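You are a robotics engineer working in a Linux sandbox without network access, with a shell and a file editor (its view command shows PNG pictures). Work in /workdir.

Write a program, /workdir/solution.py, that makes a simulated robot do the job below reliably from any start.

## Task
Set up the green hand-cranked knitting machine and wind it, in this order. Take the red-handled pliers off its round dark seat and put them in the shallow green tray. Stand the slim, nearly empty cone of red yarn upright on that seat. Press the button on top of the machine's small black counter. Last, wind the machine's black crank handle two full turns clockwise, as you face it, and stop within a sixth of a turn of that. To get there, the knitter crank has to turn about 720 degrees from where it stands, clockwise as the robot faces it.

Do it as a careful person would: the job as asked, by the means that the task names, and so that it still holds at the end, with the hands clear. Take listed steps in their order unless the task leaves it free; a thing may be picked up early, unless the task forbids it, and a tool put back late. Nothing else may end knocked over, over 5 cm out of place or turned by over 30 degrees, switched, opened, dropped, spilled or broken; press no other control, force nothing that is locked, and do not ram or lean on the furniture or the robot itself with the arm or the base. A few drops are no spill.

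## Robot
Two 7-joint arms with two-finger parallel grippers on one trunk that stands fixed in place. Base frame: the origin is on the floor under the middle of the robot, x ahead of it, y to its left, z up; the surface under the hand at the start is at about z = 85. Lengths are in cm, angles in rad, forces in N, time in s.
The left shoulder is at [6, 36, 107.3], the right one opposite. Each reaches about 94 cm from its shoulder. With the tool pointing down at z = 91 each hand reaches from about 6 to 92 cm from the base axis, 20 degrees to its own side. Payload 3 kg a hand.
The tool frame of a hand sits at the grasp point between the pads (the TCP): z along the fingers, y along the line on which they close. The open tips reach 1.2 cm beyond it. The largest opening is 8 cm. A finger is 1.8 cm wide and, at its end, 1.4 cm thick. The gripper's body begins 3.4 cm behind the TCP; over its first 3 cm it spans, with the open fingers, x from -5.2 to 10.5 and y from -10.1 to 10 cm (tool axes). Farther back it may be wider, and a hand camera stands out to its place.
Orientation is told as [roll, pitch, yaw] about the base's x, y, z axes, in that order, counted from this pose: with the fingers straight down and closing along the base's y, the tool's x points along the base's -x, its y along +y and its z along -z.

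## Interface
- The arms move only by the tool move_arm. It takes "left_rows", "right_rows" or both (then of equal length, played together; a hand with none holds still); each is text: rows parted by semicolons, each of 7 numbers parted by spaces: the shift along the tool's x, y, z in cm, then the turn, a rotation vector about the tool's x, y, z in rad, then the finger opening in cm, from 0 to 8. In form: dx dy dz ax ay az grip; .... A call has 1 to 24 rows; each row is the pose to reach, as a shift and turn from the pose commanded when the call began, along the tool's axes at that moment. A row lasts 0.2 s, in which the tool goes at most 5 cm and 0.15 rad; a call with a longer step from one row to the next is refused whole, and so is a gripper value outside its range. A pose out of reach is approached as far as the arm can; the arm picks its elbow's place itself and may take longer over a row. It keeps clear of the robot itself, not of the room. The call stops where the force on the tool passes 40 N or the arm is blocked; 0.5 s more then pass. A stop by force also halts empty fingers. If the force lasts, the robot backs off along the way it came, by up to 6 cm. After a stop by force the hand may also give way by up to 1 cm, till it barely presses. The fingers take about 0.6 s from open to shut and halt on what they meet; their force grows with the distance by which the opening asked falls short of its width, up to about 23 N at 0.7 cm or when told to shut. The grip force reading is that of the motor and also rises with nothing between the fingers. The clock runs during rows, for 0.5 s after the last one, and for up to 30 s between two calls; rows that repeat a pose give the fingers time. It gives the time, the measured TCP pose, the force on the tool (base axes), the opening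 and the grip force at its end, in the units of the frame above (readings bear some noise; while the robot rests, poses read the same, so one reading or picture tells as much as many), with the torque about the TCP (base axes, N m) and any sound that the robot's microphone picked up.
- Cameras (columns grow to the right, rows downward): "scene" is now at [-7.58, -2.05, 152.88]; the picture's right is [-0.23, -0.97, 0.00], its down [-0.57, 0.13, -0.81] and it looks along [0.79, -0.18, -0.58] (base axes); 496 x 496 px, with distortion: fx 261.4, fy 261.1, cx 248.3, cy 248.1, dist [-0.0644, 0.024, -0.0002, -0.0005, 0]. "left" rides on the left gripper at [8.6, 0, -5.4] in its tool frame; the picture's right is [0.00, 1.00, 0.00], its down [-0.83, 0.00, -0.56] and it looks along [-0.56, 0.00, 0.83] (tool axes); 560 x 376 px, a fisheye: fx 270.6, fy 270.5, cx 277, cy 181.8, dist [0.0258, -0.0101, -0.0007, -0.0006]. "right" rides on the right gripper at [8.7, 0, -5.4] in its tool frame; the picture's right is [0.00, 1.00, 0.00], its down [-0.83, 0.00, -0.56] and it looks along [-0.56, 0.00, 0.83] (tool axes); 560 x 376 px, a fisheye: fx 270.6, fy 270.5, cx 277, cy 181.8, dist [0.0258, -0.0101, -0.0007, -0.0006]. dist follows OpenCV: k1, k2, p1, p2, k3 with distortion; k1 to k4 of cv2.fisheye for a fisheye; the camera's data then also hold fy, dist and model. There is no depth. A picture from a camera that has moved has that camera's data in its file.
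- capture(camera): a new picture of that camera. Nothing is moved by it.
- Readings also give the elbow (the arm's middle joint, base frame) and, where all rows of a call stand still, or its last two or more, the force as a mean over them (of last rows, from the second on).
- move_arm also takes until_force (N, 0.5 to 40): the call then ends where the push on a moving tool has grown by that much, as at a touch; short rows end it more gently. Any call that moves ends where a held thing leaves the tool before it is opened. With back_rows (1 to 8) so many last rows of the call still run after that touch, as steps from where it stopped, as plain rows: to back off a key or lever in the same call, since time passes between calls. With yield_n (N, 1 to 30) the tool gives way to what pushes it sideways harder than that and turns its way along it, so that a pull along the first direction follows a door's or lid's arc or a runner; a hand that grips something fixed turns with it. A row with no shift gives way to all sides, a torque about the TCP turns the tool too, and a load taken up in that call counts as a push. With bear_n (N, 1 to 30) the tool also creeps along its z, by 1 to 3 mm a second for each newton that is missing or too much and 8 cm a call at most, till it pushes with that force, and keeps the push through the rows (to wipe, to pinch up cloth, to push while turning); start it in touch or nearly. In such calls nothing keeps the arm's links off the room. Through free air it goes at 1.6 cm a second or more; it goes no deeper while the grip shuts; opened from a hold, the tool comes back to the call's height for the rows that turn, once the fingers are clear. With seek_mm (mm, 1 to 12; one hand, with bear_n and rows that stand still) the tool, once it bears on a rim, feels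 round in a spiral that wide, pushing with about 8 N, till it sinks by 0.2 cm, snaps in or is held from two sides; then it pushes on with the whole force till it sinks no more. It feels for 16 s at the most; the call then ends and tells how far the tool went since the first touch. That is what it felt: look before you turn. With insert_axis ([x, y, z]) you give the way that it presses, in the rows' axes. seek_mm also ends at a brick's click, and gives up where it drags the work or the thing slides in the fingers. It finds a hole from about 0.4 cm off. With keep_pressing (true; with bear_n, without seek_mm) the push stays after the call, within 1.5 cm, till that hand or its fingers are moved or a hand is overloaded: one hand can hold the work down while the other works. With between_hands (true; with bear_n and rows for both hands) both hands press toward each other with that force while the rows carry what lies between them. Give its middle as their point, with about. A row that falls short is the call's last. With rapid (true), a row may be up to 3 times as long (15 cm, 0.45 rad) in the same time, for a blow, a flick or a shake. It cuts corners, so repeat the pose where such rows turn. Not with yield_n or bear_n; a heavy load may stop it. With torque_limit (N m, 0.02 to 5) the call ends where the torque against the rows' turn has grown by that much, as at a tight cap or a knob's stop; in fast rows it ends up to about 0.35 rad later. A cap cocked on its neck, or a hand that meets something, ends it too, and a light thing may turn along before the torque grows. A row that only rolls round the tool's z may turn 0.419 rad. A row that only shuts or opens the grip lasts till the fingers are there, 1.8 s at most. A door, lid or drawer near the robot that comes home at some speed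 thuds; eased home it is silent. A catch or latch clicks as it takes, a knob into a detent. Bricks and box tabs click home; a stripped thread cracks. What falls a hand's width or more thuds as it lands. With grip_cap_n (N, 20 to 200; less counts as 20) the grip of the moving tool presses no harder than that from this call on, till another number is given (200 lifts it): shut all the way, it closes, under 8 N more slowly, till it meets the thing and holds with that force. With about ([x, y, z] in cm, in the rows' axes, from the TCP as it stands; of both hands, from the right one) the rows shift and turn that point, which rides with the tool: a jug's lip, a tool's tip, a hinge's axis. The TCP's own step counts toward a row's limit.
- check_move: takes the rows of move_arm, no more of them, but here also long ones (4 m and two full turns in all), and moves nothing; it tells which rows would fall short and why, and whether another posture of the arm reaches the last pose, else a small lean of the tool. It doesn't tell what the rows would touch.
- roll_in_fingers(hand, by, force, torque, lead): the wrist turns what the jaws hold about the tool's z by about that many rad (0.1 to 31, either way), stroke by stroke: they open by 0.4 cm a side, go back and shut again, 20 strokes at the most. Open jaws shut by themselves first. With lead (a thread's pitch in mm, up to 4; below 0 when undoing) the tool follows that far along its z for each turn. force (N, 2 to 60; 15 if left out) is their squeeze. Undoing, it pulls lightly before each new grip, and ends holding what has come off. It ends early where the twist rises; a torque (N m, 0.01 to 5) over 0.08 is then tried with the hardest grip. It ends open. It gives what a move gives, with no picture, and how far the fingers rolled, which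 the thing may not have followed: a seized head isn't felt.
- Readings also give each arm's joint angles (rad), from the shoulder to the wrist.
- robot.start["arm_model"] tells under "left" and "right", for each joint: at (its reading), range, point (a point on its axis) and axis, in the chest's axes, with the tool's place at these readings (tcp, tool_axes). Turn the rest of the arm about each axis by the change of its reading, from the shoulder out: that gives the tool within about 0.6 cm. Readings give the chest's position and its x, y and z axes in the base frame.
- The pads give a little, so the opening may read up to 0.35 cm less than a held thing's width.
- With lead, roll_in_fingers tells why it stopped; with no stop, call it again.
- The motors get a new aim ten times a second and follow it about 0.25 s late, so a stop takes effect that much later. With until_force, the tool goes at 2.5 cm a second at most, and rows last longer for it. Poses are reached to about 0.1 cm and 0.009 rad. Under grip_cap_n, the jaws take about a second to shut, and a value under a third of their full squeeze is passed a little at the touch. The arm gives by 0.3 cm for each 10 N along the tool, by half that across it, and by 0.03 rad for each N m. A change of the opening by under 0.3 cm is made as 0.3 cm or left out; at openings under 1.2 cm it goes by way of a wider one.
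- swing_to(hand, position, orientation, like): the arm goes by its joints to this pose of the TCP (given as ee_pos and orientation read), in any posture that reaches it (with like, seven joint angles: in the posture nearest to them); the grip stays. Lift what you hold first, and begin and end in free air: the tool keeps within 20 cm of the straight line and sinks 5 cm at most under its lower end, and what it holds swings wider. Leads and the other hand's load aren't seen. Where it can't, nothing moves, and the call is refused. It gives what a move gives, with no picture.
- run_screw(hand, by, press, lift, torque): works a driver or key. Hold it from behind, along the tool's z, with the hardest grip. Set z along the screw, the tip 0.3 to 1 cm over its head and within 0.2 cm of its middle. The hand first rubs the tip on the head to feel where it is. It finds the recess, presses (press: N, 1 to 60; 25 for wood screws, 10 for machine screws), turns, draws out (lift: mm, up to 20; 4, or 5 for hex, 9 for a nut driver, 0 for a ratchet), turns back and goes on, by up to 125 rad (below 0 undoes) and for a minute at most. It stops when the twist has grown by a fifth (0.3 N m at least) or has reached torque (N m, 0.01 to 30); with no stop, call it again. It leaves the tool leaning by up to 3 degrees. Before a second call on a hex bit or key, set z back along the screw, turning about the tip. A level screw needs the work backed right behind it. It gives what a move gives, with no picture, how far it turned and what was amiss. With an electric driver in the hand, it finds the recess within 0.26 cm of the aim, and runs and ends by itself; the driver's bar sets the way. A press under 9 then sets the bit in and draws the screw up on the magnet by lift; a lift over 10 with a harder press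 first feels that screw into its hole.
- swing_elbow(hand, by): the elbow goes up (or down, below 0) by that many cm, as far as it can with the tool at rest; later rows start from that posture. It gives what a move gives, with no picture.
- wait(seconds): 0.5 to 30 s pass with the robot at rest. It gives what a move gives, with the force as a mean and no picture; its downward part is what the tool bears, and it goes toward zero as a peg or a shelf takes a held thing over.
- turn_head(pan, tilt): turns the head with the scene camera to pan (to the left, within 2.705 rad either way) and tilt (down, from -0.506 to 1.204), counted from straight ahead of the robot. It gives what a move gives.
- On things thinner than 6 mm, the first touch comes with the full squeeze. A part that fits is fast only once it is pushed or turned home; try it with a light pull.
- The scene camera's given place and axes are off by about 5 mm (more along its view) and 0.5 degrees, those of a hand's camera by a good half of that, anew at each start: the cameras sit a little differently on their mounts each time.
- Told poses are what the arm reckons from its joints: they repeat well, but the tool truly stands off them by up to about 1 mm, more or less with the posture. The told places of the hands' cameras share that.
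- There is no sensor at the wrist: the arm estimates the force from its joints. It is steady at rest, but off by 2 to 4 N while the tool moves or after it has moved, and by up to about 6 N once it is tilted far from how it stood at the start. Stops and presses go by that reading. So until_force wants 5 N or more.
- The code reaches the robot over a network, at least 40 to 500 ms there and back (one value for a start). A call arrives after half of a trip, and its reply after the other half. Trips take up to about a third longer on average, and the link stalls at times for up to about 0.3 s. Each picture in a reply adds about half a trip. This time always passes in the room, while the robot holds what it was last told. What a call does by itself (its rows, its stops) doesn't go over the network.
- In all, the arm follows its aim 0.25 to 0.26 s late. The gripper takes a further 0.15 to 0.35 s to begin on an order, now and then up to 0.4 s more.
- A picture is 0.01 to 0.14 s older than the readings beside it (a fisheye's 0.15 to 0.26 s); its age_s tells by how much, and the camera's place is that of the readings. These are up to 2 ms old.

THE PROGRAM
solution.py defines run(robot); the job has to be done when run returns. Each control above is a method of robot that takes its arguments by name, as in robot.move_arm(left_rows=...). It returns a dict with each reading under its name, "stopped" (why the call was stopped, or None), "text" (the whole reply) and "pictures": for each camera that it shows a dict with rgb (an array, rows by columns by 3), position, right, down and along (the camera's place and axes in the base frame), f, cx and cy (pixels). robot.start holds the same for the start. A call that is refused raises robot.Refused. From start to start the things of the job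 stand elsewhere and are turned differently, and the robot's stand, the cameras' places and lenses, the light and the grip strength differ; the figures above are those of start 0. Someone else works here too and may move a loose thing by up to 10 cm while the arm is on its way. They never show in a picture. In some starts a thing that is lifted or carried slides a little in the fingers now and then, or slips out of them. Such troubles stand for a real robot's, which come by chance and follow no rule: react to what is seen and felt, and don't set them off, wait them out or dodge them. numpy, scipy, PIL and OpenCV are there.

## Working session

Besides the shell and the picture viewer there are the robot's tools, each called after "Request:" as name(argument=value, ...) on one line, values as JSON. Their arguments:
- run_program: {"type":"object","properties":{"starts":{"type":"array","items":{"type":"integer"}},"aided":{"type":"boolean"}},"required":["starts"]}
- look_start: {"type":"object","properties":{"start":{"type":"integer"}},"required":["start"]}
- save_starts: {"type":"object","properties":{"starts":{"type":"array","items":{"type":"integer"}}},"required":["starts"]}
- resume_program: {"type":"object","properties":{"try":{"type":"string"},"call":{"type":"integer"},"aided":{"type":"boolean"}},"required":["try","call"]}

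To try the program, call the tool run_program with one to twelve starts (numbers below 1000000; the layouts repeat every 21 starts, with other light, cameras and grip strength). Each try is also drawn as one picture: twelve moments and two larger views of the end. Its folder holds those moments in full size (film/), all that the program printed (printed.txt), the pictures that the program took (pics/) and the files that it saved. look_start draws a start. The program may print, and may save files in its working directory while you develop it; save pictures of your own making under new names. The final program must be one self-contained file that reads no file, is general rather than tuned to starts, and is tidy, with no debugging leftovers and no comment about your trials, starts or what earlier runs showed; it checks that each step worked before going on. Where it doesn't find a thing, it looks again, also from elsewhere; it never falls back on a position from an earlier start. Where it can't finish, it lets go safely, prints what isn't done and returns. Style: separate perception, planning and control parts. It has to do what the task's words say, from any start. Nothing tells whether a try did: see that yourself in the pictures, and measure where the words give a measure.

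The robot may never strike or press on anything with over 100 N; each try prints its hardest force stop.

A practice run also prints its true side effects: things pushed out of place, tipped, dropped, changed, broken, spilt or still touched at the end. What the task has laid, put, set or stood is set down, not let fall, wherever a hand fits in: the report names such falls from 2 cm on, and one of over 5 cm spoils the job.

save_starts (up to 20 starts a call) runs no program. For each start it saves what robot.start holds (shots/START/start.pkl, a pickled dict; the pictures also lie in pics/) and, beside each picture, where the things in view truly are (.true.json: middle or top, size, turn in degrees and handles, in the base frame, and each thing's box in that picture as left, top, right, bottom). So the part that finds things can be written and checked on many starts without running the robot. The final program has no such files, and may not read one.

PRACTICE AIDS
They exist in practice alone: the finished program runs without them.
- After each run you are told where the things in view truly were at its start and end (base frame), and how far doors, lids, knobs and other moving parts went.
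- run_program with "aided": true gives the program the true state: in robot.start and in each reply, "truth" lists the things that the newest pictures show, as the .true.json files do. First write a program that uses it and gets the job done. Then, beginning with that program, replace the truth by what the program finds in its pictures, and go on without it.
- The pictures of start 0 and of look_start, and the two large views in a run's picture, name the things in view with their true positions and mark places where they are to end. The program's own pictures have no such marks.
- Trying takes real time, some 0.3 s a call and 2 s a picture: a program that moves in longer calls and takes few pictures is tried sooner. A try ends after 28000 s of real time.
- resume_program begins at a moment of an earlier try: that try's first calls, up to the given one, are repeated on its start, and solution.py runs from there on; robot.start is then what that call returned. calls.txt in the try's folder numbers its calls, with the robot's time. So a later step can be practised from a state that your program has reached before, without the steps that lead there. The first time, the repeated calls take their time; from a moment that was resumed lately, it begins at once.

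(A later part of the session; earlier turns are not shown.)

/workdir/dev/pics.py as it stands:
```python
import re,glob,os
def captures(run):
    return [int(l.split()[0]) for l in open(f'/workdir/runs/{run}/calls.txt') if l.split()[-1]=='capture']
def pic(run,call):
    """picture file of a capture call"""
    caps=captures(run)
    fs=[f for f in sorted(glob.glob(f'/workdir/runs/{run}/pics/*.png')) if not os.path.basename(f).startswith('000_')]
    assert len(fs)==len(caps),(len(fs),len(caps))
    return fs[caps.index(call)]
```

```bash
cd /workdir && cat src/b_percept.py
```

```text
# =============================================================================
# Perception: colour classes, and shape models fitted to their silhouettes
# =============================================================================

def ramp(value, no, yes):
    return np.clip((value - no) / (yes - no), 0, 1)


def likeness(rgb, colour):
    """How much each pixel looks like a colour class, from 0 to 1."""
    r, g, b = np.moveaxis(rgb.astype(np.float32) + 4, -1, 0)
    high, low = np.maximum(np.maximum(r, g), b), np.minimum(np.minimum(r, g), b)
    if colour == "enamel":
        terms = ramp(r / g, 0.92, 0.76), ramp(b / g, 1.02, 0.92), ramp(b / g, 0.45, 0.58), ramp(g, 35, 60)
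    elif colour == "tray":
        terms = ramp(r / g, 0.75, 0.5), ramp(b / g, 0.72, 0.6), ramp(g, 25, 45)
    elif colour == "yarn":
        terms = ramp(g / r, 0.5, 0.2), ramp(b / r, 0.5, 0.3), ramp(r, 35, 60)
    elif colour == "red":
        terms = ramp(g / r, 0.72, 0.48), ramp((g - b) / r, 0.22, 0.13), ramp(r, 35, 60)
    elif colour == "grip":
        terms = likeness(rgb, "red"), ramp(g / r, 0.1, 0.17)
    elif colour == "steel":
        terms = ramp(low / high, 0.74, 0.86), 0.45 + 0.55 * ramp(high, 85, 135)
    elif colour == "seat":
        terms = (ramp(low / high, 0.72, 0.86),)
    elif colour == "grey":
        terms = (ramp(low / high - high / 770, 0.56, 0.66),)
    elif colour == "black":
        terms = ramp(high, 105, 65), ramp(high - low, 36, 20)
    else:
        raise ValueError(colour)
    return np.minimum.reduce(terms)


class View:
    """A picture with its camera; for a hand's camera also the tool's pose and opening."""

    def __init__(self, picture, tool=None, gap=8.0):
        self.rgb, self.tool, self.gap = np.ascontiguousarray(picture["rgb"]), tool, gap
        self.camera = Pose(picture["position"],
                           axes_from(np.array(picture["along"]), np.array(picture["right"])))
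        self.focal = np.array([picture["f"], picture.get("fy", picture["f"])])
        self.centre = np.array([picture["cx"], picture["cy"]])
        self.dist = np.array(picture["dist"], float)
        self.fisheye = picture["model"] == "fisheye"

    def pixels(self, points):
        """Where points show in the picture, and whether they can be seen there."""
        x, y, z = np.moveaxis(self.camera.local(points), -1, 0)
        off_axis = np.arctan2(np.hypot(x, y), z)
        if self.fisheye:
            scale = np.polyval([*self.dist[3::-1], 1], off_axis ** 2) * off_axis / (np.hypot(x, y) + 1e-9)
            u, v = x * scale, y * scale
        else:
            k1, k2, p1, p2, k3 = self.dist
            x, y = x / np.maximum(z, 1e-3), y / np.maximum(z, 1e-3)
            r2 = np.minimum(x * x + y * y, 9)
            scale = 1 + r2 * (k1 + r2 * (k2 + r2 * k3))
            u = x * scale + 2 * p1 * x * y + p2 * (r2 + 2 * x * x)
            v = y * scale + 2 * p2 * x * y + p1 * (r2 + 2 * y * y)
        uv = np.stack([u, v], -1) * self.focal + self.centre
        seen = (off_axis < 1.0) & (uv > 1).all(-1) & (uv < np.array(self.rgb.shape[1::-1]) - 2).all(-1)
        if self.tool is not None:
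            seen &= ~self._behind_hand(points)
        return uv, seen

    def shows(self, points):
        """Whether most of some points can be seen."""
        return self.pixels(points)[1].mean() > 0.6

    def _behind_hand(self, points):
        """Whether the own fingers or gripper body cover the way to these points."""
        eye = self.tool.local(self.camera.p)
        ray = self.tool.local(points) - eye
        covered = np.zeros(ray.shape[:-1], bool)
        for face in (2.3, 1.1, 0.0, -1.1):
            reach = (face - eye[0]) / np.minimum(ray[..., 0], -1e-6)
            y, z = np.abs(eye[1] + reach * ray[..., 1]), eye[2] + reach * ray[..., 2]
            covered |= (z < -3.1) & (y < 11)
            if face < 2:
                out = y - self.gap / 2
                covered |= (z < 1.5) & (out > -0.3) & (out < 1.5 + 0.5 * np.maximum(-z, 0))
        return covered

    def sample(self, points):
        """The picture's colours at a grid of points, and which of them are seen."""
        uv, seen = self.pixels(points)
        uv = np.clip(uv, -10, 5000).astype(np.float32)
        return cv2.remap(self.rgb, uv[..., 0], uv[..., 1], cv2.INTER_LINEAR), seen

    def blobs(self, colour, height, least, join=0.0, hidden=()):
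        """Patches of a colour as they would lie at a height, largest first, each as its points."""
        cell = 0.5
        xs, ys = np.meshgrid(np.arange(15, 125, cell), np.arange(-95, 105, cell), indexing="ij")
        grid = np.stack([xs, ys, np.full_like(xs, height)], -1)
        rgb, seen = self.sample(grid)
        mask = ((likeness(rgb, colour) > 0.5) & seen).astype(np.uint8)
        for solid in hidden:
            rays = solid - self.camera.p
            shade = self.camera.p + rays * (height - self.camera.p[2]) / np.minimum(rays[:, 2:], -0.5)
            corners = ((shade[:, 1::-1] - grid[0, 0, 1::-1]) / cell).astype(np.int32)
            cv2.fillConvexPoly(mask, cv2.convexHull(corners), 0)
        if join:
            lumps = cv2.dilate(mask, np.ones((int(join / cell),) * 2, np.uint8))
        else:
            lumps = mask = cv2.morphologyEx(mask, cv2.MORPH_OPEN, np.ones((5, 5), np.uint8))
        count, labels = cv2.connectedComponents(lumps)
        patches = [grid[(labels == i) & (mask > 0)] for i in range(1, count)]
        return sorted((p for p in patches if len(p) * cell ** 2 >= least), key=len, reverse=True)


class Window:
    """The surroundings of a point, redrawn as a distortion-free picture to paint models into.

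    Nothing is known of what lies behind the hidden solids, or behind pixels of the covering colours.
    """

    def __init__(self, view, middle, radius, size=220, hidden=(), covering=()):
        way = middle - view.camera.p
        self.camera = Pose(view.camera.p, axes_from(way, view.camera.R[:, 0]))
        half_angle = np.arcsin(min(radius / np.linalg.norm(way), 0.85))
        self.size, self.focal = size, size / 2 / np.tan(half_angle)
        u, v = (np.indices((size, size))[::-1] - size / 2) / self.focal
        self.rgb, self.seen = view.sample(self.camera(np.stack([u, v, np.ones_like(u)], -1)))
        self.seen &= self.paint([(solid, None) for solid in hidden])[0] == 0
        for colour in covering:
            cover = (likeness(self.rgb, colour) > 0.5).astype(np.uint8)
            cover = cv2.morphologyEx(cover, cv2.MORPH_OPEN, np.ones((3, 3)))
            self.seen &= cv2.dilate(cover, np.ones((3, 3))) == 0
        self._votes = {}

    def paint(self, parts):
        """An image of colour numbers, from 1, and those colours; later parts cover earlier ones."""
        image, colours = np.zeros((self.size, self.size), np.uint8), list(dict.fromkeys(c for _, c in parts))
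        for points, colour in parts:
            local = self.camera.local(points)
            uv = local[:, :2] / np.maximum(local[:, 2:], 1.0) * self.focal + self.size / 2
            hull = cv2.convexHull(np.round(uv * 16).astype(np.int32))
            cv2.fillConvexPoly(image, hull, colours.index(colour) + 1, shift=4)
        return image, colours

    def votes(self, colour):
        """Per pixel: 1 for this colour, -1 against it, 0 where nothing is known."""
        if colour not in self._votes:
            votes = np.zeros(self.seen.shape) if colour is None else 2 * likeness(self.rgb, colour) - 1
            self._votes[colour] = (votes * self.seen).astype(np.float32)
        return self._votes[colour]

    def score(self, parts):
        image, colours = self.paint(parts)
        return sum(self.votes(colour)[image == number].sum() for number, colour in enumerate(colours, 1))

    def agreement(self, parts, colour):
        """Overlap over union of model and picture for one colour, and the share of the model seen."""
        image, colours = self.paint(parts)
        model, shown = image == colours.index(colour) + 1, self.votes(colour) > 0
        near = cv2.dilate(model.astype(np.uint8), np.ones((self.size // 8,) * 2, np.uint8)) > 0
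        union = ((model & self.seen) | (shown & near)).sum()
        return (model & shown).sum() / max(union, 1), (model & self.seen).sum() / max(model.sum(), 1)


def climb(score, start, steps, halvings=5):
    """Pattern search for the values that maximise a score."""
    best, steps = np.array(start, float), np.array(steps, float)
    top = score(best)
    for _ in range(halvings):
        for _ in range(12):
            before = best
            for move in np.vstack([np.diag(steps), -np.diag(steps)]):
                if move.any() and (value := score(best + move)) > top:
                    best, top = best + move, value
            if best is before:
                break
            if (value := score(2 * best - before)) > top:
                best, top = 2 * best - before, value
        steps = steps / 2
    return best, top


def placed(pose, parts):
    return [(pose(points), colour) for points, colour in parts]


def maximise(score, guesses, steps, tries=4):
    """The values that score highest, searched from the best of some guesses."""
    guesses = sorted(guesses, key=score, reverse=True)[:tries]
    rough = max((climb(score, guess, steps, 2) for guess in guesses), key=lambda found: found[1])
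    return climb(score, rough[0], np.array(steps) / 2)[0]


def fit(window, parts, pose_of, guesses, steps, tries=4):
    """The pose at which a rigid model best matches a window."""
    return pose_of(*maximise(lambda values: window.score(placed(pose_of(*values), parts)), guesses, steps, tries))


def convincing(window, pose, parts, colour, overlap, share=0.35):
    found, seen = window.agreement(placed(pose, parts), colour)
    return found > overlap and seen > share


def pliers_half_parts(side):
    ball = rings([(-0.9, 0.45), (-0.5, 0.87), (0, 1), (0.5, 0.87), (0.9, 0.45)], count=8)
    knots = [ball * r + (x, side * y, z) for x, y, z, r in PLIERS_HANDLE]
    jaw_top = np.array([(x, -side * y, 0.4) for x, w in PLIERS_HEAD for y in (0, w)])
    return [(jaw_top, "steel")] + [(np.vstack(pair), "red") for pair in zip(knots, knots[1:])]


def pliers_parts(spread):
    return [part for side, parts in PLIERS_HALVES.items() for part in placed(pliers_half(side, spread), parts)]


COUNTER_PARTS = [(box(*COUNTER), "black")]
MACHINE_PARTS = [(box(*PLATE), "enamel"),
                 (rings([(PLATE[1][2], SEAT_RADIUS), (SEAT_TOP, SEAT_RADIUS)]), "seat"), *COUNTER_PARTS]
TRAY_PARTS = [(np.vstack([box((*-np.array(TRAY_OUTER), TRAY_RIM - 0.6), (*TRAY_OUTER, TRAY_RIM)),
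                          box((*(-0.5 - np.array(TRAY_INNER)), 0), (*(0.5 + np.array(TRAY_INNER)), 0))]), "tray")]
CONE_PARTS = [(rings(CONE_YARN), "yarn"), (rings(CONE_TUBE), None), (rings(CONE_FOOT), None)]
PLIERS_HALVES = {side: pliers_half_parts(side) for side in (1, -1)}


def cone_cover(cone):
    """What the cone hides, with a margin; nothing if its place is unknown."""
    return [] if cone is None else [cone(rings([(-0.5, 4.8), (CONE_HEIGHT + 0.7, 3.2)]))]


def pliers_cover(pliers):
    if pliers is None:
        return []
    return [pliers(box((2.5, -1.7, -0.7), (9.2, 1.7, 0.7))), pliers(box((-9.4, -3.2, -1.0), (2.5, 3.2, 1.0)))]


def head_cover(machine):
    """What the machine's head, legs and crank hide."""
    sweep = [handle_point(a, x) for a in np.arange(0, 6.3, 0.5) for x in (HANDLE_END - 1, HANDLE_ROOT)]
    return [machine(rings([(1.6, 11.5), (24, 13), (36, 9)], HEAD_AXIS)), machine(np.array(sweep))]


def find_machine(view):
    """The machine's pose from a picture that shows most of its base plate, or None."""
    for patch in view.blobs("enamel", BENCH_Z + PLATE[1][2], 300, join=3)[:2]:
        middle = np.median(patch, axis=0)
        window = Window(view, middle, 55, size=130)
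        guesses = [(middle[0] + dx, middle[1] + dy, yaw)
                   for dx in range(-24, 9, 4) for dy in range(4, 33, 4) for yaw in (-0.4, -0.2, 0, 0.2, 0.4)]
        rough = fit(window, MACHINE_PARTS, lambda x, y, yaw: Pose.flat(x, y, BENCH_Z, yaw), guesses, (2, 2, 0.06))
        if machine := refine_machine(view, rough):
            return machine
    return None


def refine_machine(view, guess, hidden=()):
    """The machine's pose near a guess, from its plate, seat and counter, or None."""
    window = Window(view, guess((0, -14, 2)), 34, size=340, hidden=[*head_cover(guess), *hidden])
    machine = fit(window, MACHINE_PARTS, lambda x, y, yaw: Pose.flat(x, y, guess.p[2], yaw),
                  [(*guess.p[:2], guess.yaw)], (0.8, 0.8, 0.02))
    return machine if convincing(window, machine, MACHINE_PARTS, "enamel", 0.65, 0.15) else None


def find_button(view, machine):
    """The top of the button, from the counter's outline, or None."""
    window = Window(view, machine(BUTTON - 2 * Z), 8)
    pose = fit(window, COUNTER_PARTS, lambda x, y: machine.moved((x, y, 0)), [(0, 0)], (0.4, 0.4))
    good = convincing(window, pose, COUNTER_PARTS, "black", 0.6, 0.7) and pose.distance(machine) < 1.5
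    return pose(BUTTON) if good else None


def find_crank(view, machine):
    """The crank's angle, clockwise from the bottom, or None."""
    rod = rings([(HANDLE_END, HANDLE_RADIUS), (HANDLE_ROOT, 0.9 * HANDLE_RADIUS)])[:, ::-1]
    window = Window(view, machine(((HANDLE_END + HANDLE_ROOT) / 2, *CRANK_AXIS)), 11,
                    hidden=[machine(box(np.array(COUNTER[0]) - 0.5, np.array(COUNTER[1]) + (0.5, 0.5, 1.3)))])

    def pose_of(angle):
        return machine * Pose(handle_point(angle, 0))

    handle = fit(window, [(rod, "black")], pose_of, np.arange(0, 6.28, 0.07)[:, None], (0.04,))
    return crank_angle(machine.local(handle.p)) if convincing(window, handle, [(rod, "black")], "black", 0.45) else None


def find_tray(view, guess=None):
    """The tray's pose, or None; with a guess, only near that. Things may cover much of it."""
    if guess is not None:
        searches = [(guess.p + TRAY_RIM * Z, [(*guess.p[:2], guess.yaw)])]
    else:
        middles = [np.median(patch, axis=0) for patch in view.blobs("tray", BENCH_Z + TRAY_RIM, 40, join=6)[:3]]
        searches = [(m, list(itertools.product(m[0] + np.arange(-6, 7, 3), m[1] + np.arange(-6, 7, 3),
                                               np.arange(0, 3.1, 0.26)))) for m in middles]
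    for middle, guesses in searches:
        window = Window(view, middle, 19, size=300, covering=("red", "grey", "black"))
        tray = fit(window, TRAY_PARTS, lambda x, y, yaw: Pose.flat(x, y, BENCH_Z, yaw), guesses, (1.5, 1.5, 0.1), 16)
        if convincing(window, tray, TRAY_PARTS, "tray", 0.86, 0.25):
            return tray
    return None


@dataclass
class Sighting:
    """The pliers' pose and spread as fitted to a window."""
    window: Window
    pose: Pose
    spread: float

    def convinces(self, overlap):
        return convincing(self.window, self.pose, pliers_parts(self.spread), "red", overlap, 0.5)

    def agrees(self, other):
        return self.pose.distance(other.pose) < 4 and self.pose.angle(other.pose) < 0.5

    def parallax(self, other):
        return np.linalg.norm(unit(self.window.camera.p - self.pose.p) - unit(other.window.camera.p - self.pose.p))


def find_pliers(view, machine, tray=None, cone=None, guess=None):
    """A sighting of the pliers, taken to lie level, or None. They are looked for near a guess first."""
    hidden = cone_cover(cone)
    if guess is not None:
        window = Window(view, guess(-X), 12, size=320, hidden=hidden)
        found = fit_level_pliers(window, machine, tray, guess(-3.5 * X), [guess.yaw])
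        if found.pose.distance(guess) < 1.5 and found.convinces(0.6):
            return found
    for patch in view.blobs("grip", machine.p[2] + 2, 4, join=4, hidden=hidden)[:6]:
        if np.ptp(patch, axis=0).max() > 24:
            continue
        level = surface_under(patch.mean(0), machine, tray) + PLIERS_RISE
        ray = patch.mean(0) - view.camera.p
        middle = view.camera.p + ray * (level - view.camera.p[2]) / ray[2]
        window = Window(view, middle, 15, size=320, hidden=hidden)
        found = fit_level_pliers(window, machine, tray, middle, np.arange(0, 6.28, 0.2))
        if found.convinces(0.4):
            return found
    return None


def track_pliers(view, pose, spread, cone=None):
    """A sighting of pliers that lie nearly as they were seen before, or None."""
    found = shift_pliers(Window(view, pose(-X), 12, size=320, hidden=cone_cover(cone)), pose, [(0, 0, 0, spread)])
    return found if found.pose.distance(pose) < 1.5 and found.convinces(0.55) else None


def shift_pliers(window, pose, guesses):
    """Fit the pliers at a given height and lean. A guess is a shift in x and y, a turn and the spread."""
    def pose_of(x, y, yaw):
        return Pose(pose(-3.5 * X) + (x, y, 0), turn(2, yaw) @ pose.R) * Pose(3.5 * X)

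    def score(values):
        return window.score(placed(pose_of(*values[:3]), pliers_parts(abs(values[3]))))

    *values, spread = maximise(score, guesses, (0.8, 0.8, 0.1, 0.08), 6)
    return Sighting(window, pose_of(*values), abs(spread))


def fit_level_pliers(window, machine, tray, handles, yaws):
    """Pliers that lie on the bench, plate, seat or tray, with their handles' middle near a point."""
    def laid(pose, support):
        return pose.moved((surface_under(support, machine, tray) + PLIERS_RISE - pose.p[2]) * Z)

    rough = shift_pliers(window, laid(Pose(handles + 3.5 * X), handles),
                         [(0, 0, yaw, spread) for yaw in yaws for spread in (0, 0.2, 0.4)])
    return shift_pliers(window, laid(rough.pose, rough.pose(X)), [(0, 0, 0, rough.spread)])


def surely_level(sighting, machine):
    """Whether pliers lie well on the machine's plate, where nothing can prop them up."""
    outline = machine.local(sighting.pose(np.vstack([points for points, _ in pliers_parts(sighting.spread)])))
    on_plate = all(surface_under(sighting.pose(x * X), machine) > machine.p[2] for x in (-2, 4))
    by_counter = (np.abs(outline - BUTTON)[:, :2] < (3, 4.5)).all(1).any()
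    return on_plate and not by_counter and sighting.convinces(0.66)


def fit_leaning_pliers(sightings, machine, tray):
    """From level sightings made from different places, the pliers as they truly lie, level or propped up."""
    level, windows = sightings[0], [sighting.window for sighting in sightings]
    handles = level.pose * Pose(-3.5 * X)

    def pose_of(values):
        return handles * Pose(values[:3], rotation(values[3:6])) * Pose(3.5 * X)

    def score(values):
        pose = pose_of(values)
        parts, ends = placed(pose, pliers_parts(abs(values[6]))), pose([(-8, -2, 0), (-8, 2, 0), (0, 0, 0), (8, 0, 0)])
        sunk = np.maximum(surface_under(ends, machine, tray) + 0.1 - ends[:, 2], 0).sum()
        return sum(window.score(parts) for window in windows) - 1000 * sunk

    rising = unit(handles.local(level.window.camera.p))
    guesses = [(*rise * rising, roll, pitch, 0, level.spread) for rise in (0, 1.2, 2.4, 3.6)
               for roll in (0, -0.4, 0.4, -0.9, 0.9) for pitch in (0, -0.25, 0.25)]
    values = maximise(score, guesses, (0.6, 0.6, 0.6, 0.15, 0.08, 0.06, 0.06), 8)
    if values[2] < 0.9 and abs(values[3]) < 0.22 and abs(values[4]) < 0.09:
        return level
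    return Sighting(level.window, pose_of(values), abs(values[6]))


def cone_parts(window, cone):
    """The yarn, and over it the bare end of the tube that faces the camera."""
    yarn, top, foot = CONE_PARTS
    eye = cone.local(window.camera.p)[2]
    return [yarn, top] if eye > CONE_TUBE[0][0] else [yarn, foot] if eye < CONE_YARN[0][0] else [yarn]


def cone_score(window, cone):
    return window.score(placed(cone, cone_parts(window, cone)))


def fit_cone(window, pose_of, guesses, steps):
    return pose_of(*maximise(lambda values: cone_score(window, pose_of(*values)), guesses, steps))


def convincing_cone(window, cone, overlap, share):
    return convincing(window, cone, cone_parts(window, cone), "yarn", overlap, share)


def fit_resting_cone(window, machine, places):
    """The cone as it stands, lies or leans near some places; the plainer poses go first where the match is close."""
    def tipped(x, y, ahead, aside):
        return propped_cone(x, y, np.arctan2(aside, ahead), min(np.hypot(ahead, aside), 1.35), machine)

    places, yaws = [place[:2] for place in places], np.arange(0, 6.28, 0.3)
    found = []
    for handicap, pose_of, guesses, steps in (
            (1.04, partial(standing_cone, machine=machine), places, (1.2, 1.2)),
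            (1.03, partial(lying_cone, machine=machine), [(*p, yaw) for p in places for yaw in yaws], (1.2, 1.2, 0.12)),
            (1.01, tipped, [(*p, 0, 0) for p in places], (1.0, 1.0, 0.1, 0.1)),
            (1.0, tipped, [(*p, tilt * np.cos(yaw), tilt * np.sin(yaw))
                           for p in places for yaw in yaws for tilt in (0.7, 1.1)], (1.2, 1.2, 0.12, 0.12))):
        cone = fit_cone(window, pose_of, guesses, steps)
        if convincing_cone(window, cone, 0.93, 0.3):
            return cone
        found.append((handicap * cone_score(window, cone), cone))
    return max(found, key=lambda option: option[0])[1]


def find_cone(view, machine, guess=None):
    """The pose of the cone, standing or fallen, or None. It is looked for near a guess first."""
    if guess is not None and view.shows(guess(rings(CONE_YARN))):
        middle = guess(CONE_BALANCE * Z)
        window = Window(view, middle, 14)
        cone = fit_resting_cone(window, machine, [middle])
        if cone.distance(guess) < 3 and convincing_cone(window, cone, 0.82, 0.3):
            return cone
    for patch in view.blobs("yarn", machine.p[2] + 5, 30)[:4]:
        ray = np.median(patch, axis=0) - view.camera.p
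        spots = [view.camera.p + ray * (z - view.camera.p[2]) / ray[2] for z in machine.p[2] + np.array([4, 6, 9, 12])]
        if machine.local(spots[2])[1] > NEIGHBOUR_Y:
            continue
        window = Window(view, spots[2], 17)
        cone = fit_resting_cone(window, machine, spots)
        if convincing_cone(window, cone, 0.75, 0.5 if upright(cone) else 0.75):
            return cone
    return None


def find_held_cone(view, guess):
    """The pose of the cone between the fingers, where it may have slid or tipped from a guess, or None.

    It is told from the outline of the tube's dark bore within its light rim.
    """
    top, across = guess * Pose(CONE_HEIGHT * Z), view.tool.R[:, 1]
    if top.local(view.camera.p)[2] < 1 or not view.shows(top.p[None]):
        return None
    sight = axes_from(top.p - view.camera.p, across)

    def top_of(x, y, z, tip):
        return Pose(top.p + sight @ (x, y, z), rotation(tip * across) @ top.R)

    def contrast(values, offsets=(0.04, 0.08, 0.13)):
        circles = rings([(0, CONE_BORE + side * offset) for side in (-1, 1) for offset in offsets], count=40)
        bore, rim = view.sample(top_of(*values)(circles).reshape(2, -1, 3))[0].sum(-1) + 10.0
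        return np.clip(np.log(rim / bore), -0.3, 1.0).mean()

    lever, axis = top.distance(view.tool), top.R[:, 2]
    guesses = [(*(ahead * np.cross(across, axis) + aside * across + (length - lever) * axis) @ sight,
                np.arctan2(ahead, length))
               for ahead in np.arange(-2.5, 2.6, 0.25) for aside in (-0.3, 0, 0.3) for length in np.arange(1, 7, 0.25)]
    guesses = sorted(guesses, key=partial(contrast, offsets=(0.2,)))[-12:]
    values = maximise(contrast, guesses, (0.12, 0.12, 0.4, 0.08), 12)
    return top_of(*values) * Pose(-CONE_HEIGHT * Z) if contrast(values) > 0.3 else None
```

```bash
cd /workdir && cut -c1-200 runs/022_start110/log.txt | tail -50; ls runs/022_start110 runs/022_start110/film; cat dev/show.py dev/ed.py dev/pl7.py dev/lib.py
```

```text
      true passed sample tray [43.5, 32.8, 86.7] 122.0 0
spot tray True [43.42 32.62 85.  ] rpy [  0.   0. 121.] 
search tray -> None (0.3s)
   #14 swing_to l n=1 t=88.9 p=[63.41, 13.25, 105.61] o=[-0.313, 0.391, 0.733] F=[1.0, 1.5, 0.4] gap=8.01/0.0 q=[-0.02  0.2   0.29  1.91  0.51  1.03  0.8 ] d=0.01
   #15 swing_to l n=1 t=90.8 p=[76.69, -1.12, 104.33] o=[0.003, 0.92, 2.017] F=[2.0, 2.8, 1.8] gap=8.01/0.1 q=[0.21 0.59 0.29 1.54 0.99 0.49 1.64] d=0.01
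   #16 capture left
refine_machine  -> (True, '[81.2  -4.88 85.  ] rpy [ 0.  0. -1.]') (0.0s)
spot pliers False None spread 0.00
   #17 swing_to l n=1 t=93.0 p=[66.16, 30.76, 121.75] o=[-0.487, 0.194, 0.979] F=[1.0, 0.8, 0.2] gap=8.01/0.1 q=[-0.1  -0.05  0.08  1.87  0.49  1.06  0.82] d=0.07
   #18 swing_to l n=1 t=94.9 p=[33.68, 53.06, 127.03] o=[-0.004, -0.007, 0.548] F=[1.3, 0.7, 1.2] gap=8.01/0.0 q=[-0.53 -0.7  -0.02  2.2  -0.01  1.64  0.01] d=0.02
   #19 turn_head l n=1 t=96.0 p=[33.7, 53.04, 126.99] o=[-0.002, -0.004, 0.548] F=[0.5, 0.4, 0.8] gap=8.01/0.0
   #20 capture scene
spot pliers False [60.82 24.62 85.8 ] rpy [  0.   0. -81.] spread 0.00
   #21 swing_to l n=1 t=98.2 p=[50.62, 43.59, 120.48] o=[0.016, 0.259, 0.18] F=[-0.7, -0.7, -0.7] gap=8.01/0.1 q=[-0.2  -0.17  0.04  1.88 -0.01  1.69  0.01] d=0.02
   #22 swing_to l n=1 t=100.6 p=[60.08, 24.91, 106.27] o=[0.004, 0.518, -0.202] F=[0.5, -0.8, -0.4] gap=8.01/0.0 q=[ 0.15  0.36  0.06  1.55 -0.02  1.74  0.01] d=0.01
   #23 capture left
spot pliers False [58.6  22.65 85.8 ] rpy [  0.   0. -68.] spread 0.24
   #24 swing_to l n=1 t=103.2 p=[57.13, 28.4, 105.52] o=[-0.002, 0.271, -0.803] F=[1.4, 1.3, 1.0] gap=8.01/0.0 q=[-0.16  0.06  0.36  2.01 -0.17  1.31 -0.53] d=0.06
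   #25 capture left
spot pliers True [58.5  22.59 86.87] rpy [ -6.   9. -68.] spread 0.21
search pliers -> None (1.2s)
@seen [58.5  22.59 86.87] rpy [ -6.   9. -68.] 0.21 true ([57.5, 22.3, 87.7], -63.0, 18)
best_plan  1 -> ('left', array([-0.03,  0.16,  0.34,  2.09, -0.2 ,  1.01, -0.77]), ['grip [0.2 0.  0. ] op 8.0 w 4.9']) (0.8s)
   #26 swing_to l n=1 t=105.9 p=[58.96, 21.4, 98.56] o=[0.002, 0.152, -1.192] F=[0.2, 0.4, 0.6] gap=8.01/0.1 q=[-0.1   0.17  0.42  2.09 -0.22  1.01 -0.75] d=0.08
   #27 move_arm l n=1 t=106.7 p=[58.96, 21.42, 98.55] o=[0.002, 0.15, -1.19] F=[0.3, 0.4, 0.7] gap=8.01/0.0
   #28 capture left
spot pliers True [58.54 22.7  86.87] rpy [ -6.   9. -68.] spread 0.23
   #29 move_arm l n=4 t=108.3 p=[58.7, 21.94, 90.57] o=[-0.003, 0.143, -1.191] F=[0.6, 0.1, 1.2] gap=8.01/0.1
   #30 capture left
spot pliers True [58.54 22.7  86.87] rpy [ -6.   9. -68.] spread 0.30
   #31 move_arm l n=11 t=111.3 p=[58.79, 22.44, 86.59] o=[0.0, 0.152, -1.182] F=[-0.2, 0.2, 1.1] gap=8.01/0.0
   #32 move_arm l n=11 t=114.5 p=[58.8, 22.45, 86.59] o=[0.0, 0.152, -1.182] F=[-0.1, 0.2, 1.0] gap=4.51/0.1
   #33 move_arm l n=2 t=116.4 p=[58.78, 22.44, 86.54] o=[0.002, 0.15, -1.182] F=[0.5, -0.4, 0.7] gap=3.11/44.7
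grasp left pliers  -> True (0.1s)
   #34 move_arm l n=2 t=117.8 p=[58.78, 22.44, 86.64] o=[0.002, 0.15, -1.182] F=[0.8, -0.4, -0.2] gap=6.4/0.1
   #35 move_arm l n=6 t=119.6 p=[59.11, 21.55, 98.56] o=[0.002, 0.148, -1.182] F=[-0.8, -0.2, -0.7] gap=6.4/0.2
   #36 move_arm l n=2 t=121.0 p=[59.07, 21.62, 98.5] o=[0.002, 0.148, -1.182] F=[-0.4, 0.5, -0.5] gap=8.01/0.1
let_go left pliers  -> None (0.0s)
   #37 capture left
      true pliers [57.2, 22.0, 87.6] -61.0 40
spot pliers False [57.64 22.07 85.8 ] rpy [  0.   0. -61.] spread 0.04
   #38 swing_to l n=1 t=123.4 p=[42.66, 32.71, 105.48] o=[-0.002, 0.515, -0.093] F=[1.0, -0.5, -0.2] gap=8.01/0.2 q=[-0.22 -0.2   0.29  2.29  0.04  1.56 -0.05] d=0.01
   #39 capture left
spot tray True [43.23 32.62 85.  ] rpy [  0.   0. 122.] 
search tray -> None (0.3s)
   #40 swing_to l n=1 t=125.7 p=[56.89, 22.2, 106.24] o=[-0.003, 0.518, -0.265] F=[-0.4, -1.5, 0.9] gap=8.01/0.1 q=[-0.08  0.3   0.39  1.68 -0.08  1.71  0.07] d=0.00
   #41 capture left
spot pliers True [57.82 22.29 86.76] rpy [-41.   9. -64.] spread 0.09
search pliers -> None (0.9s)
@seen [57.82 22.29 86.76] rpy [-41.   9. -64.] 0.09 true ([57.2, 22.0, 87.6], -61.0, 40)
runs/022_start110:
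calls.txt
film
film.png
log.txt
pics
printed.txt
solution.py

runs/022_start110/film:
00_0s.png
01_11s.png
02_24s.png
03_35s.png
04_46s.png
05_60s.png
06_76s.png
07_85s.png
08_96s.png
09_103s.png
10_118s.png
11_126s.png
import sys; sys.path.insert(0,'/workdir/dev')
from pics import pic
import cv2, numpy as np
run=sys.argv[1]; ims=[cv2.resize(cv2.imread(pic(run,int(c))),(700,470)) for c in sys.argv[2:]]
if len(ims)%2 and len(ims)>1: ims.append(ims[0]*0)
cv2.imwrite('/tmp/show.png', ims[0] if len(ims)==1 else np.vstack([np.hstack(ims[i:i+2]) for i in range(0,len(ims),2)]))
def sub(f,a,b):
    s=open(f).read(); assert s.count(a)==1,(f,s.count(a),a); open(f,'w').write(s.replace(a,b))
def between(f,a,b,new):
    s=open(f).read(); i=s.index(a); j=s.index(b,i) if b else len(s); open(f,'w').write(s[:i]+new+s[j:])
A,B,C,D,E=['/workdir/src/'+n+'.py' for n in ('a_geometry','b_percept','c_plan','d_control','e_job')]
exec(open('dev/lib.py').read())
for s in map(int,sys.argv[1:]):
    sc,P=setup(s); o=f'{s}:'
    for cargo in (PLIERS,CONE):
      for k in range(4):
        t0=time.time(); tr=[(r[0],h,r) for h in HANDS if (r:=P[h].transfer(cargo))]
        tr=min(tr,key=lambda x:x[0]) if tr else None
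        if tr and (k or cargo is CONE or np.hypot(*tr[2][2].hold.p[:2])<1.5):
            h=tr[1]; _,q,g=tr[2]; tool=getattr(sc,cargo.name)*g.reach; p=P[h]
            p.posture=p.arm.follow(q[None],cargo.approach(tool))[0][-1][0]
            legs=p.delivery(cargo,g,tool); p.posture=PARKED.copy()
            o+=f' {cargo.name} {h[0]} x{g.hold.p[0]:.1f}'
            if legs is None: o+=' HOIST'
            else:
                low=along(legs[1][-1:],g.load)[0]; o+=f' h{(low[:,2]-low[:,3]).min()-85:.1f} n{len(legs[1])} ({time.time()-t0:.0f}s) |'
                setattr(sc,cargo.name,legs[2][-1]*g.hold.inverse())
            break
        dr=[(r[0],h,r) for h in HANDS if (r:=P[h].drag(cargo))]
        if not dr: o+=' NONE'; break
        c,h,(_,q,g,sl)=min(dr,key=lambda x:x[0]); new=getattr(sc,cargo.name)*g.reach*sl[-1]*g.hold.inverse()
        o+=f' drag {h[0]};'
        if cargo is PLIERS: new.p[2]=surface_under(new(X),sc.machine)+.8
        setattr(sc,cargo.name,new)
    print(o,flush=True)
import glob,pickle,json,sys,time
import numpy as np
np.set_printoptions(precision=2,suppress=True,linewidth=200)
for _f in sorted(glob.glob('/workdir/src/*.py')): exec(compile(open(_f).read(),_f,'exec'))
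def load(s):
    d=pickle.load(open(f'/workdir/shots/{s}/start.pkl','rb')); T={}
    for c in ['scene','left','right']:
        for t in json.load(open(f'/workdir/shots/{s}/pics/000_{c}.true.json'))['things']:
            T[t['name']+('_top' if 'top' in t else '')]=t
    return d,T
def tool_of(d,h): return Pose(d[h+'_ee_pos'],Rotation.from_euler('xyz',d[h+'_orientation']).as_matrix()@FINGERS_DOWN)
def views(d): return {c:View(p,None if c=='scene' else tool_of(d,c)) for c,p in d['pictures'].items()}
def true_poses(T):
    m=Pose([*T['knitter supply seat_top']['top'][:2],85]); t=T['passed sample tray_top']; tray=Pose.flat(*t['top'][:2],85,np.radians(t['yaw']))
    c=Pose([*T['nearly empty cone']['centre'][:2],85]); p=T['pliers']; pl=Pose.flat(*p['centre'],np.radians(p['yaw']))*Pose([0,.75,0])
    return m,tray,c,pl
def picview(f,gap=8.0):
    p=json.load(open(f.replace('.png','.json'))); p['rgb']=cv2.imread(f)[:,:,::-1].copy(); v=View(p)
    if v.fisheye:
        Rc=axes_from(np.array([-.563,0,.8265]),Y); R=v.camera.R@Rc.T; v.tool=Pose(v.camera.p-R@[8.6,0,-5.4],R); v.gap=gap
    return v
def overlay(w,parts):
    im=w.rgb[:,:,::-1].copy(); im[~w.seen]//=2; L=w.paint(parts)[0]; e=(L!=np.roll(L,1,0))|(L!=np.roll(L,1,1)); im[e]=(0,255,255); return cv2.resize(im,(330,330))
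def setup(s):
    d,T=load(s); m,tray,c,pl=true_poses(T); pl.p[2]=87.9
    sc=Scene(m,tray,c,pl,0.0,0.0); arms={h:Arm(h,d['arm_model'][h],d['chest position']) for h in HANDS}
    P={h:Planner(arms[h],PARKED.copy(),sc,arms[o].spheres(PARKED,HAND_SPHERES)) for h,o in (HANDS,HANDS[::-1])}
    return sc,P
def desc(t): return f'tilt {np.degrees(np.arccos(-t.R[2,2])):.0f} hd {np.degrees(bearing(t.R[:,2])):.0f} side {np.degrees(np.arcsin(t.R[2,1])):.0f}'

def tilted_cone(x, y, z, yaw, tilt): return Pose((x, y, z), turn(2, yaw) @ turn(1, tilt)) * Pose(-CONE_HEIGHT / 2 * Z)
```

```bash
cd /workdir && python3 dev/show.py 022_start110 23 25 28 30 39 41
```

```text
Traceback (most recent call last):
  File "/workdir/dev/show.py", line 4, in <module>
    run=sys.argv[1]; ims=[cv2.resize(cv2.imread(pic(run,int(c))),(700,470)) for c in sys.argv[2:]]
                                                ~~~^^^^^^^^^^^^
  File "/workdir/dev/pics.py", line 8, in pic
    assert len(fs)==len(caps),(len(fs),len(caps))
           ^^^^^^^^^^^^^^^^^^
AssertionError: (12, 20)
```

View /tmp/show.png

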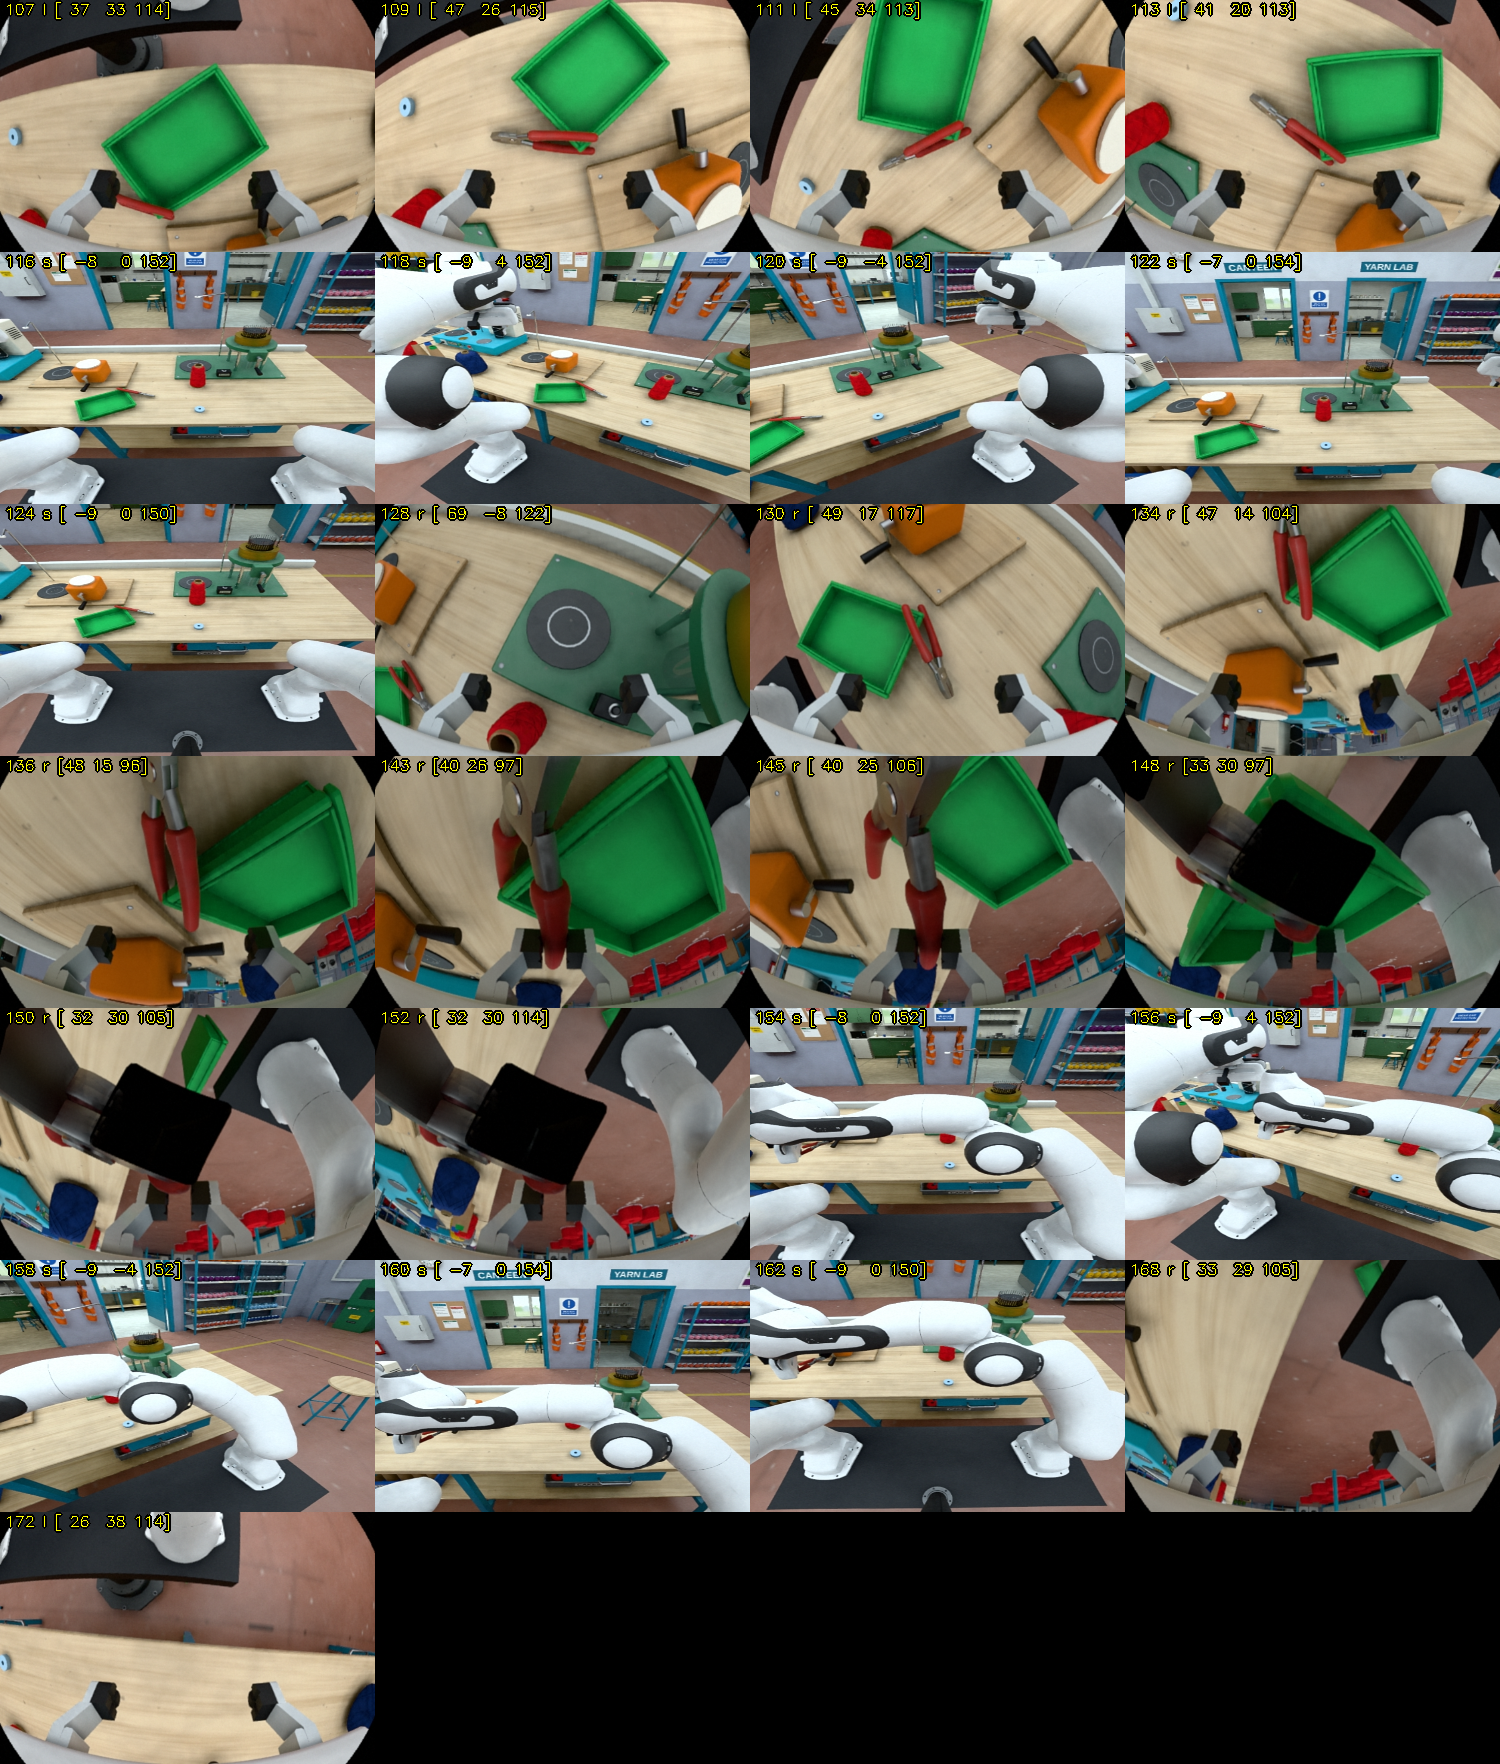

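```bash
cd /workdir && cat dev/pics.py; ls runs/022_start110/pics | head -40; head -5 runs/022_start110/calls.txt | cut -c1-150; grep -n -i -E "resum|----" runs/022_start110/calls.txt | head; cat dev/sheet.py
```

```text
import re,glob,os
def captures(run):
    return [int(l.split()[0]) for l in open(f'/workdir/runs/{run}/calls.txt') if l.split()[-1]=='capture']
def pic(run,call):
    """picture file of a capture call"""
    caps=captures(run)
    fs=[f for f in sorted(glob.glob(f'/workdir/runs/{run}/pics/*.png')) if not os.path.basename(f).startswith('000_')]
    assert len(fs)==len(caps),(len(fs),len(caps))
    return fs[caps.index(call)]
062_scene.json
062_scene.png
064_right.json
064_right.png
068_left.json
068_left.png
072_left.json
072_left.png
077_scene.json
077_scene.png
080_left.json
080_left.png
083_left.json
083_left.png
086_left.json
086_left.png
088_left.json
088_left.png
097_left.json
097_left.png
099_left.json
099_left.png
102_left.json
102_left.png
1 1.5 s swing_to
2 3.6 s swing_to
3 5.0 s swing_to
4 6.7 s swing_to
5 7.9 s turn_head
import sys; sys.path.insert(0,'/workdir/dev')
from pics import *
import cv2, numpy as np, json
run,a,b=sys.argv[1],int(sys.argv[2]),int(sys.argv[3]); ims=[]
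for c in captures(run):
    if a<=c<=b:
        f=pic(run,c); im=cv2.resize(cv2.imread(f),(375,252)); j=json.load(open(f[:-3]+'json'))
        cv2.putText(im,f"{c} {f.split('_')[-1][0]} {np.round(j['position']).astype(int)}",(4,14),0,0.5,(0,0,0),3); cv2.putText(im,f"{c} {f.split('_')[-1][0]} {np.round(j['position']).astype(int)}",(4,14),0,0.5,(0,255,255),1); ims.append(im)
while len(ims)%4: ims.append(ims[0]*0)
cv2.imwrite('/tmp/show.png', np.vstack([np.hstack(ims[i:i+4]) for i in range(0,len(ims),4)]))
```

```bash
cd /workdir && cat > dev/pics.py <<'EOF'
import re,glob,os
def captures(run):
    return [int(l.split()[0]) for l in open(f'/workdir/runs/{run}/calls.txt') if l.split()[-1]=='capture']
def files(run):
    return [f for f in sorted(glob.glob(f'/workdir/runs/{run}/pics/*.png')) if not os.path.basename(f).startswith('000_')]
def pic(run,call):
    """picture file of a capture call (numbered as in calls.txt)"""
    fs=files(run); caps=captures(run)[-len(fs):]
    return fs[caps.index(call)]
EOF
cat > dev/last.py <<'EOF'
import sys; sys.path.insert(0,'/workdir/dev')
from pics import *
import cv2, numpy as np
run=sys.argv[1]; fs=files(run); ims=[cv2.resize(cv2.imread(fs[int(i)]),(560,376)) for i in sys.argv[2:]]
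while len(ims)%3 and len(ims)>2: ims.append(ims[0]*0)
cv2.imwrite('/tmp/show.png', np.vstack([np.hstack(ims[i:i+3]) for i in range(0,len(ims),3)]))
EOF
python3 dev/last.py 022_start110 5 6 7 8 9 11
```

```text
(no output)
```

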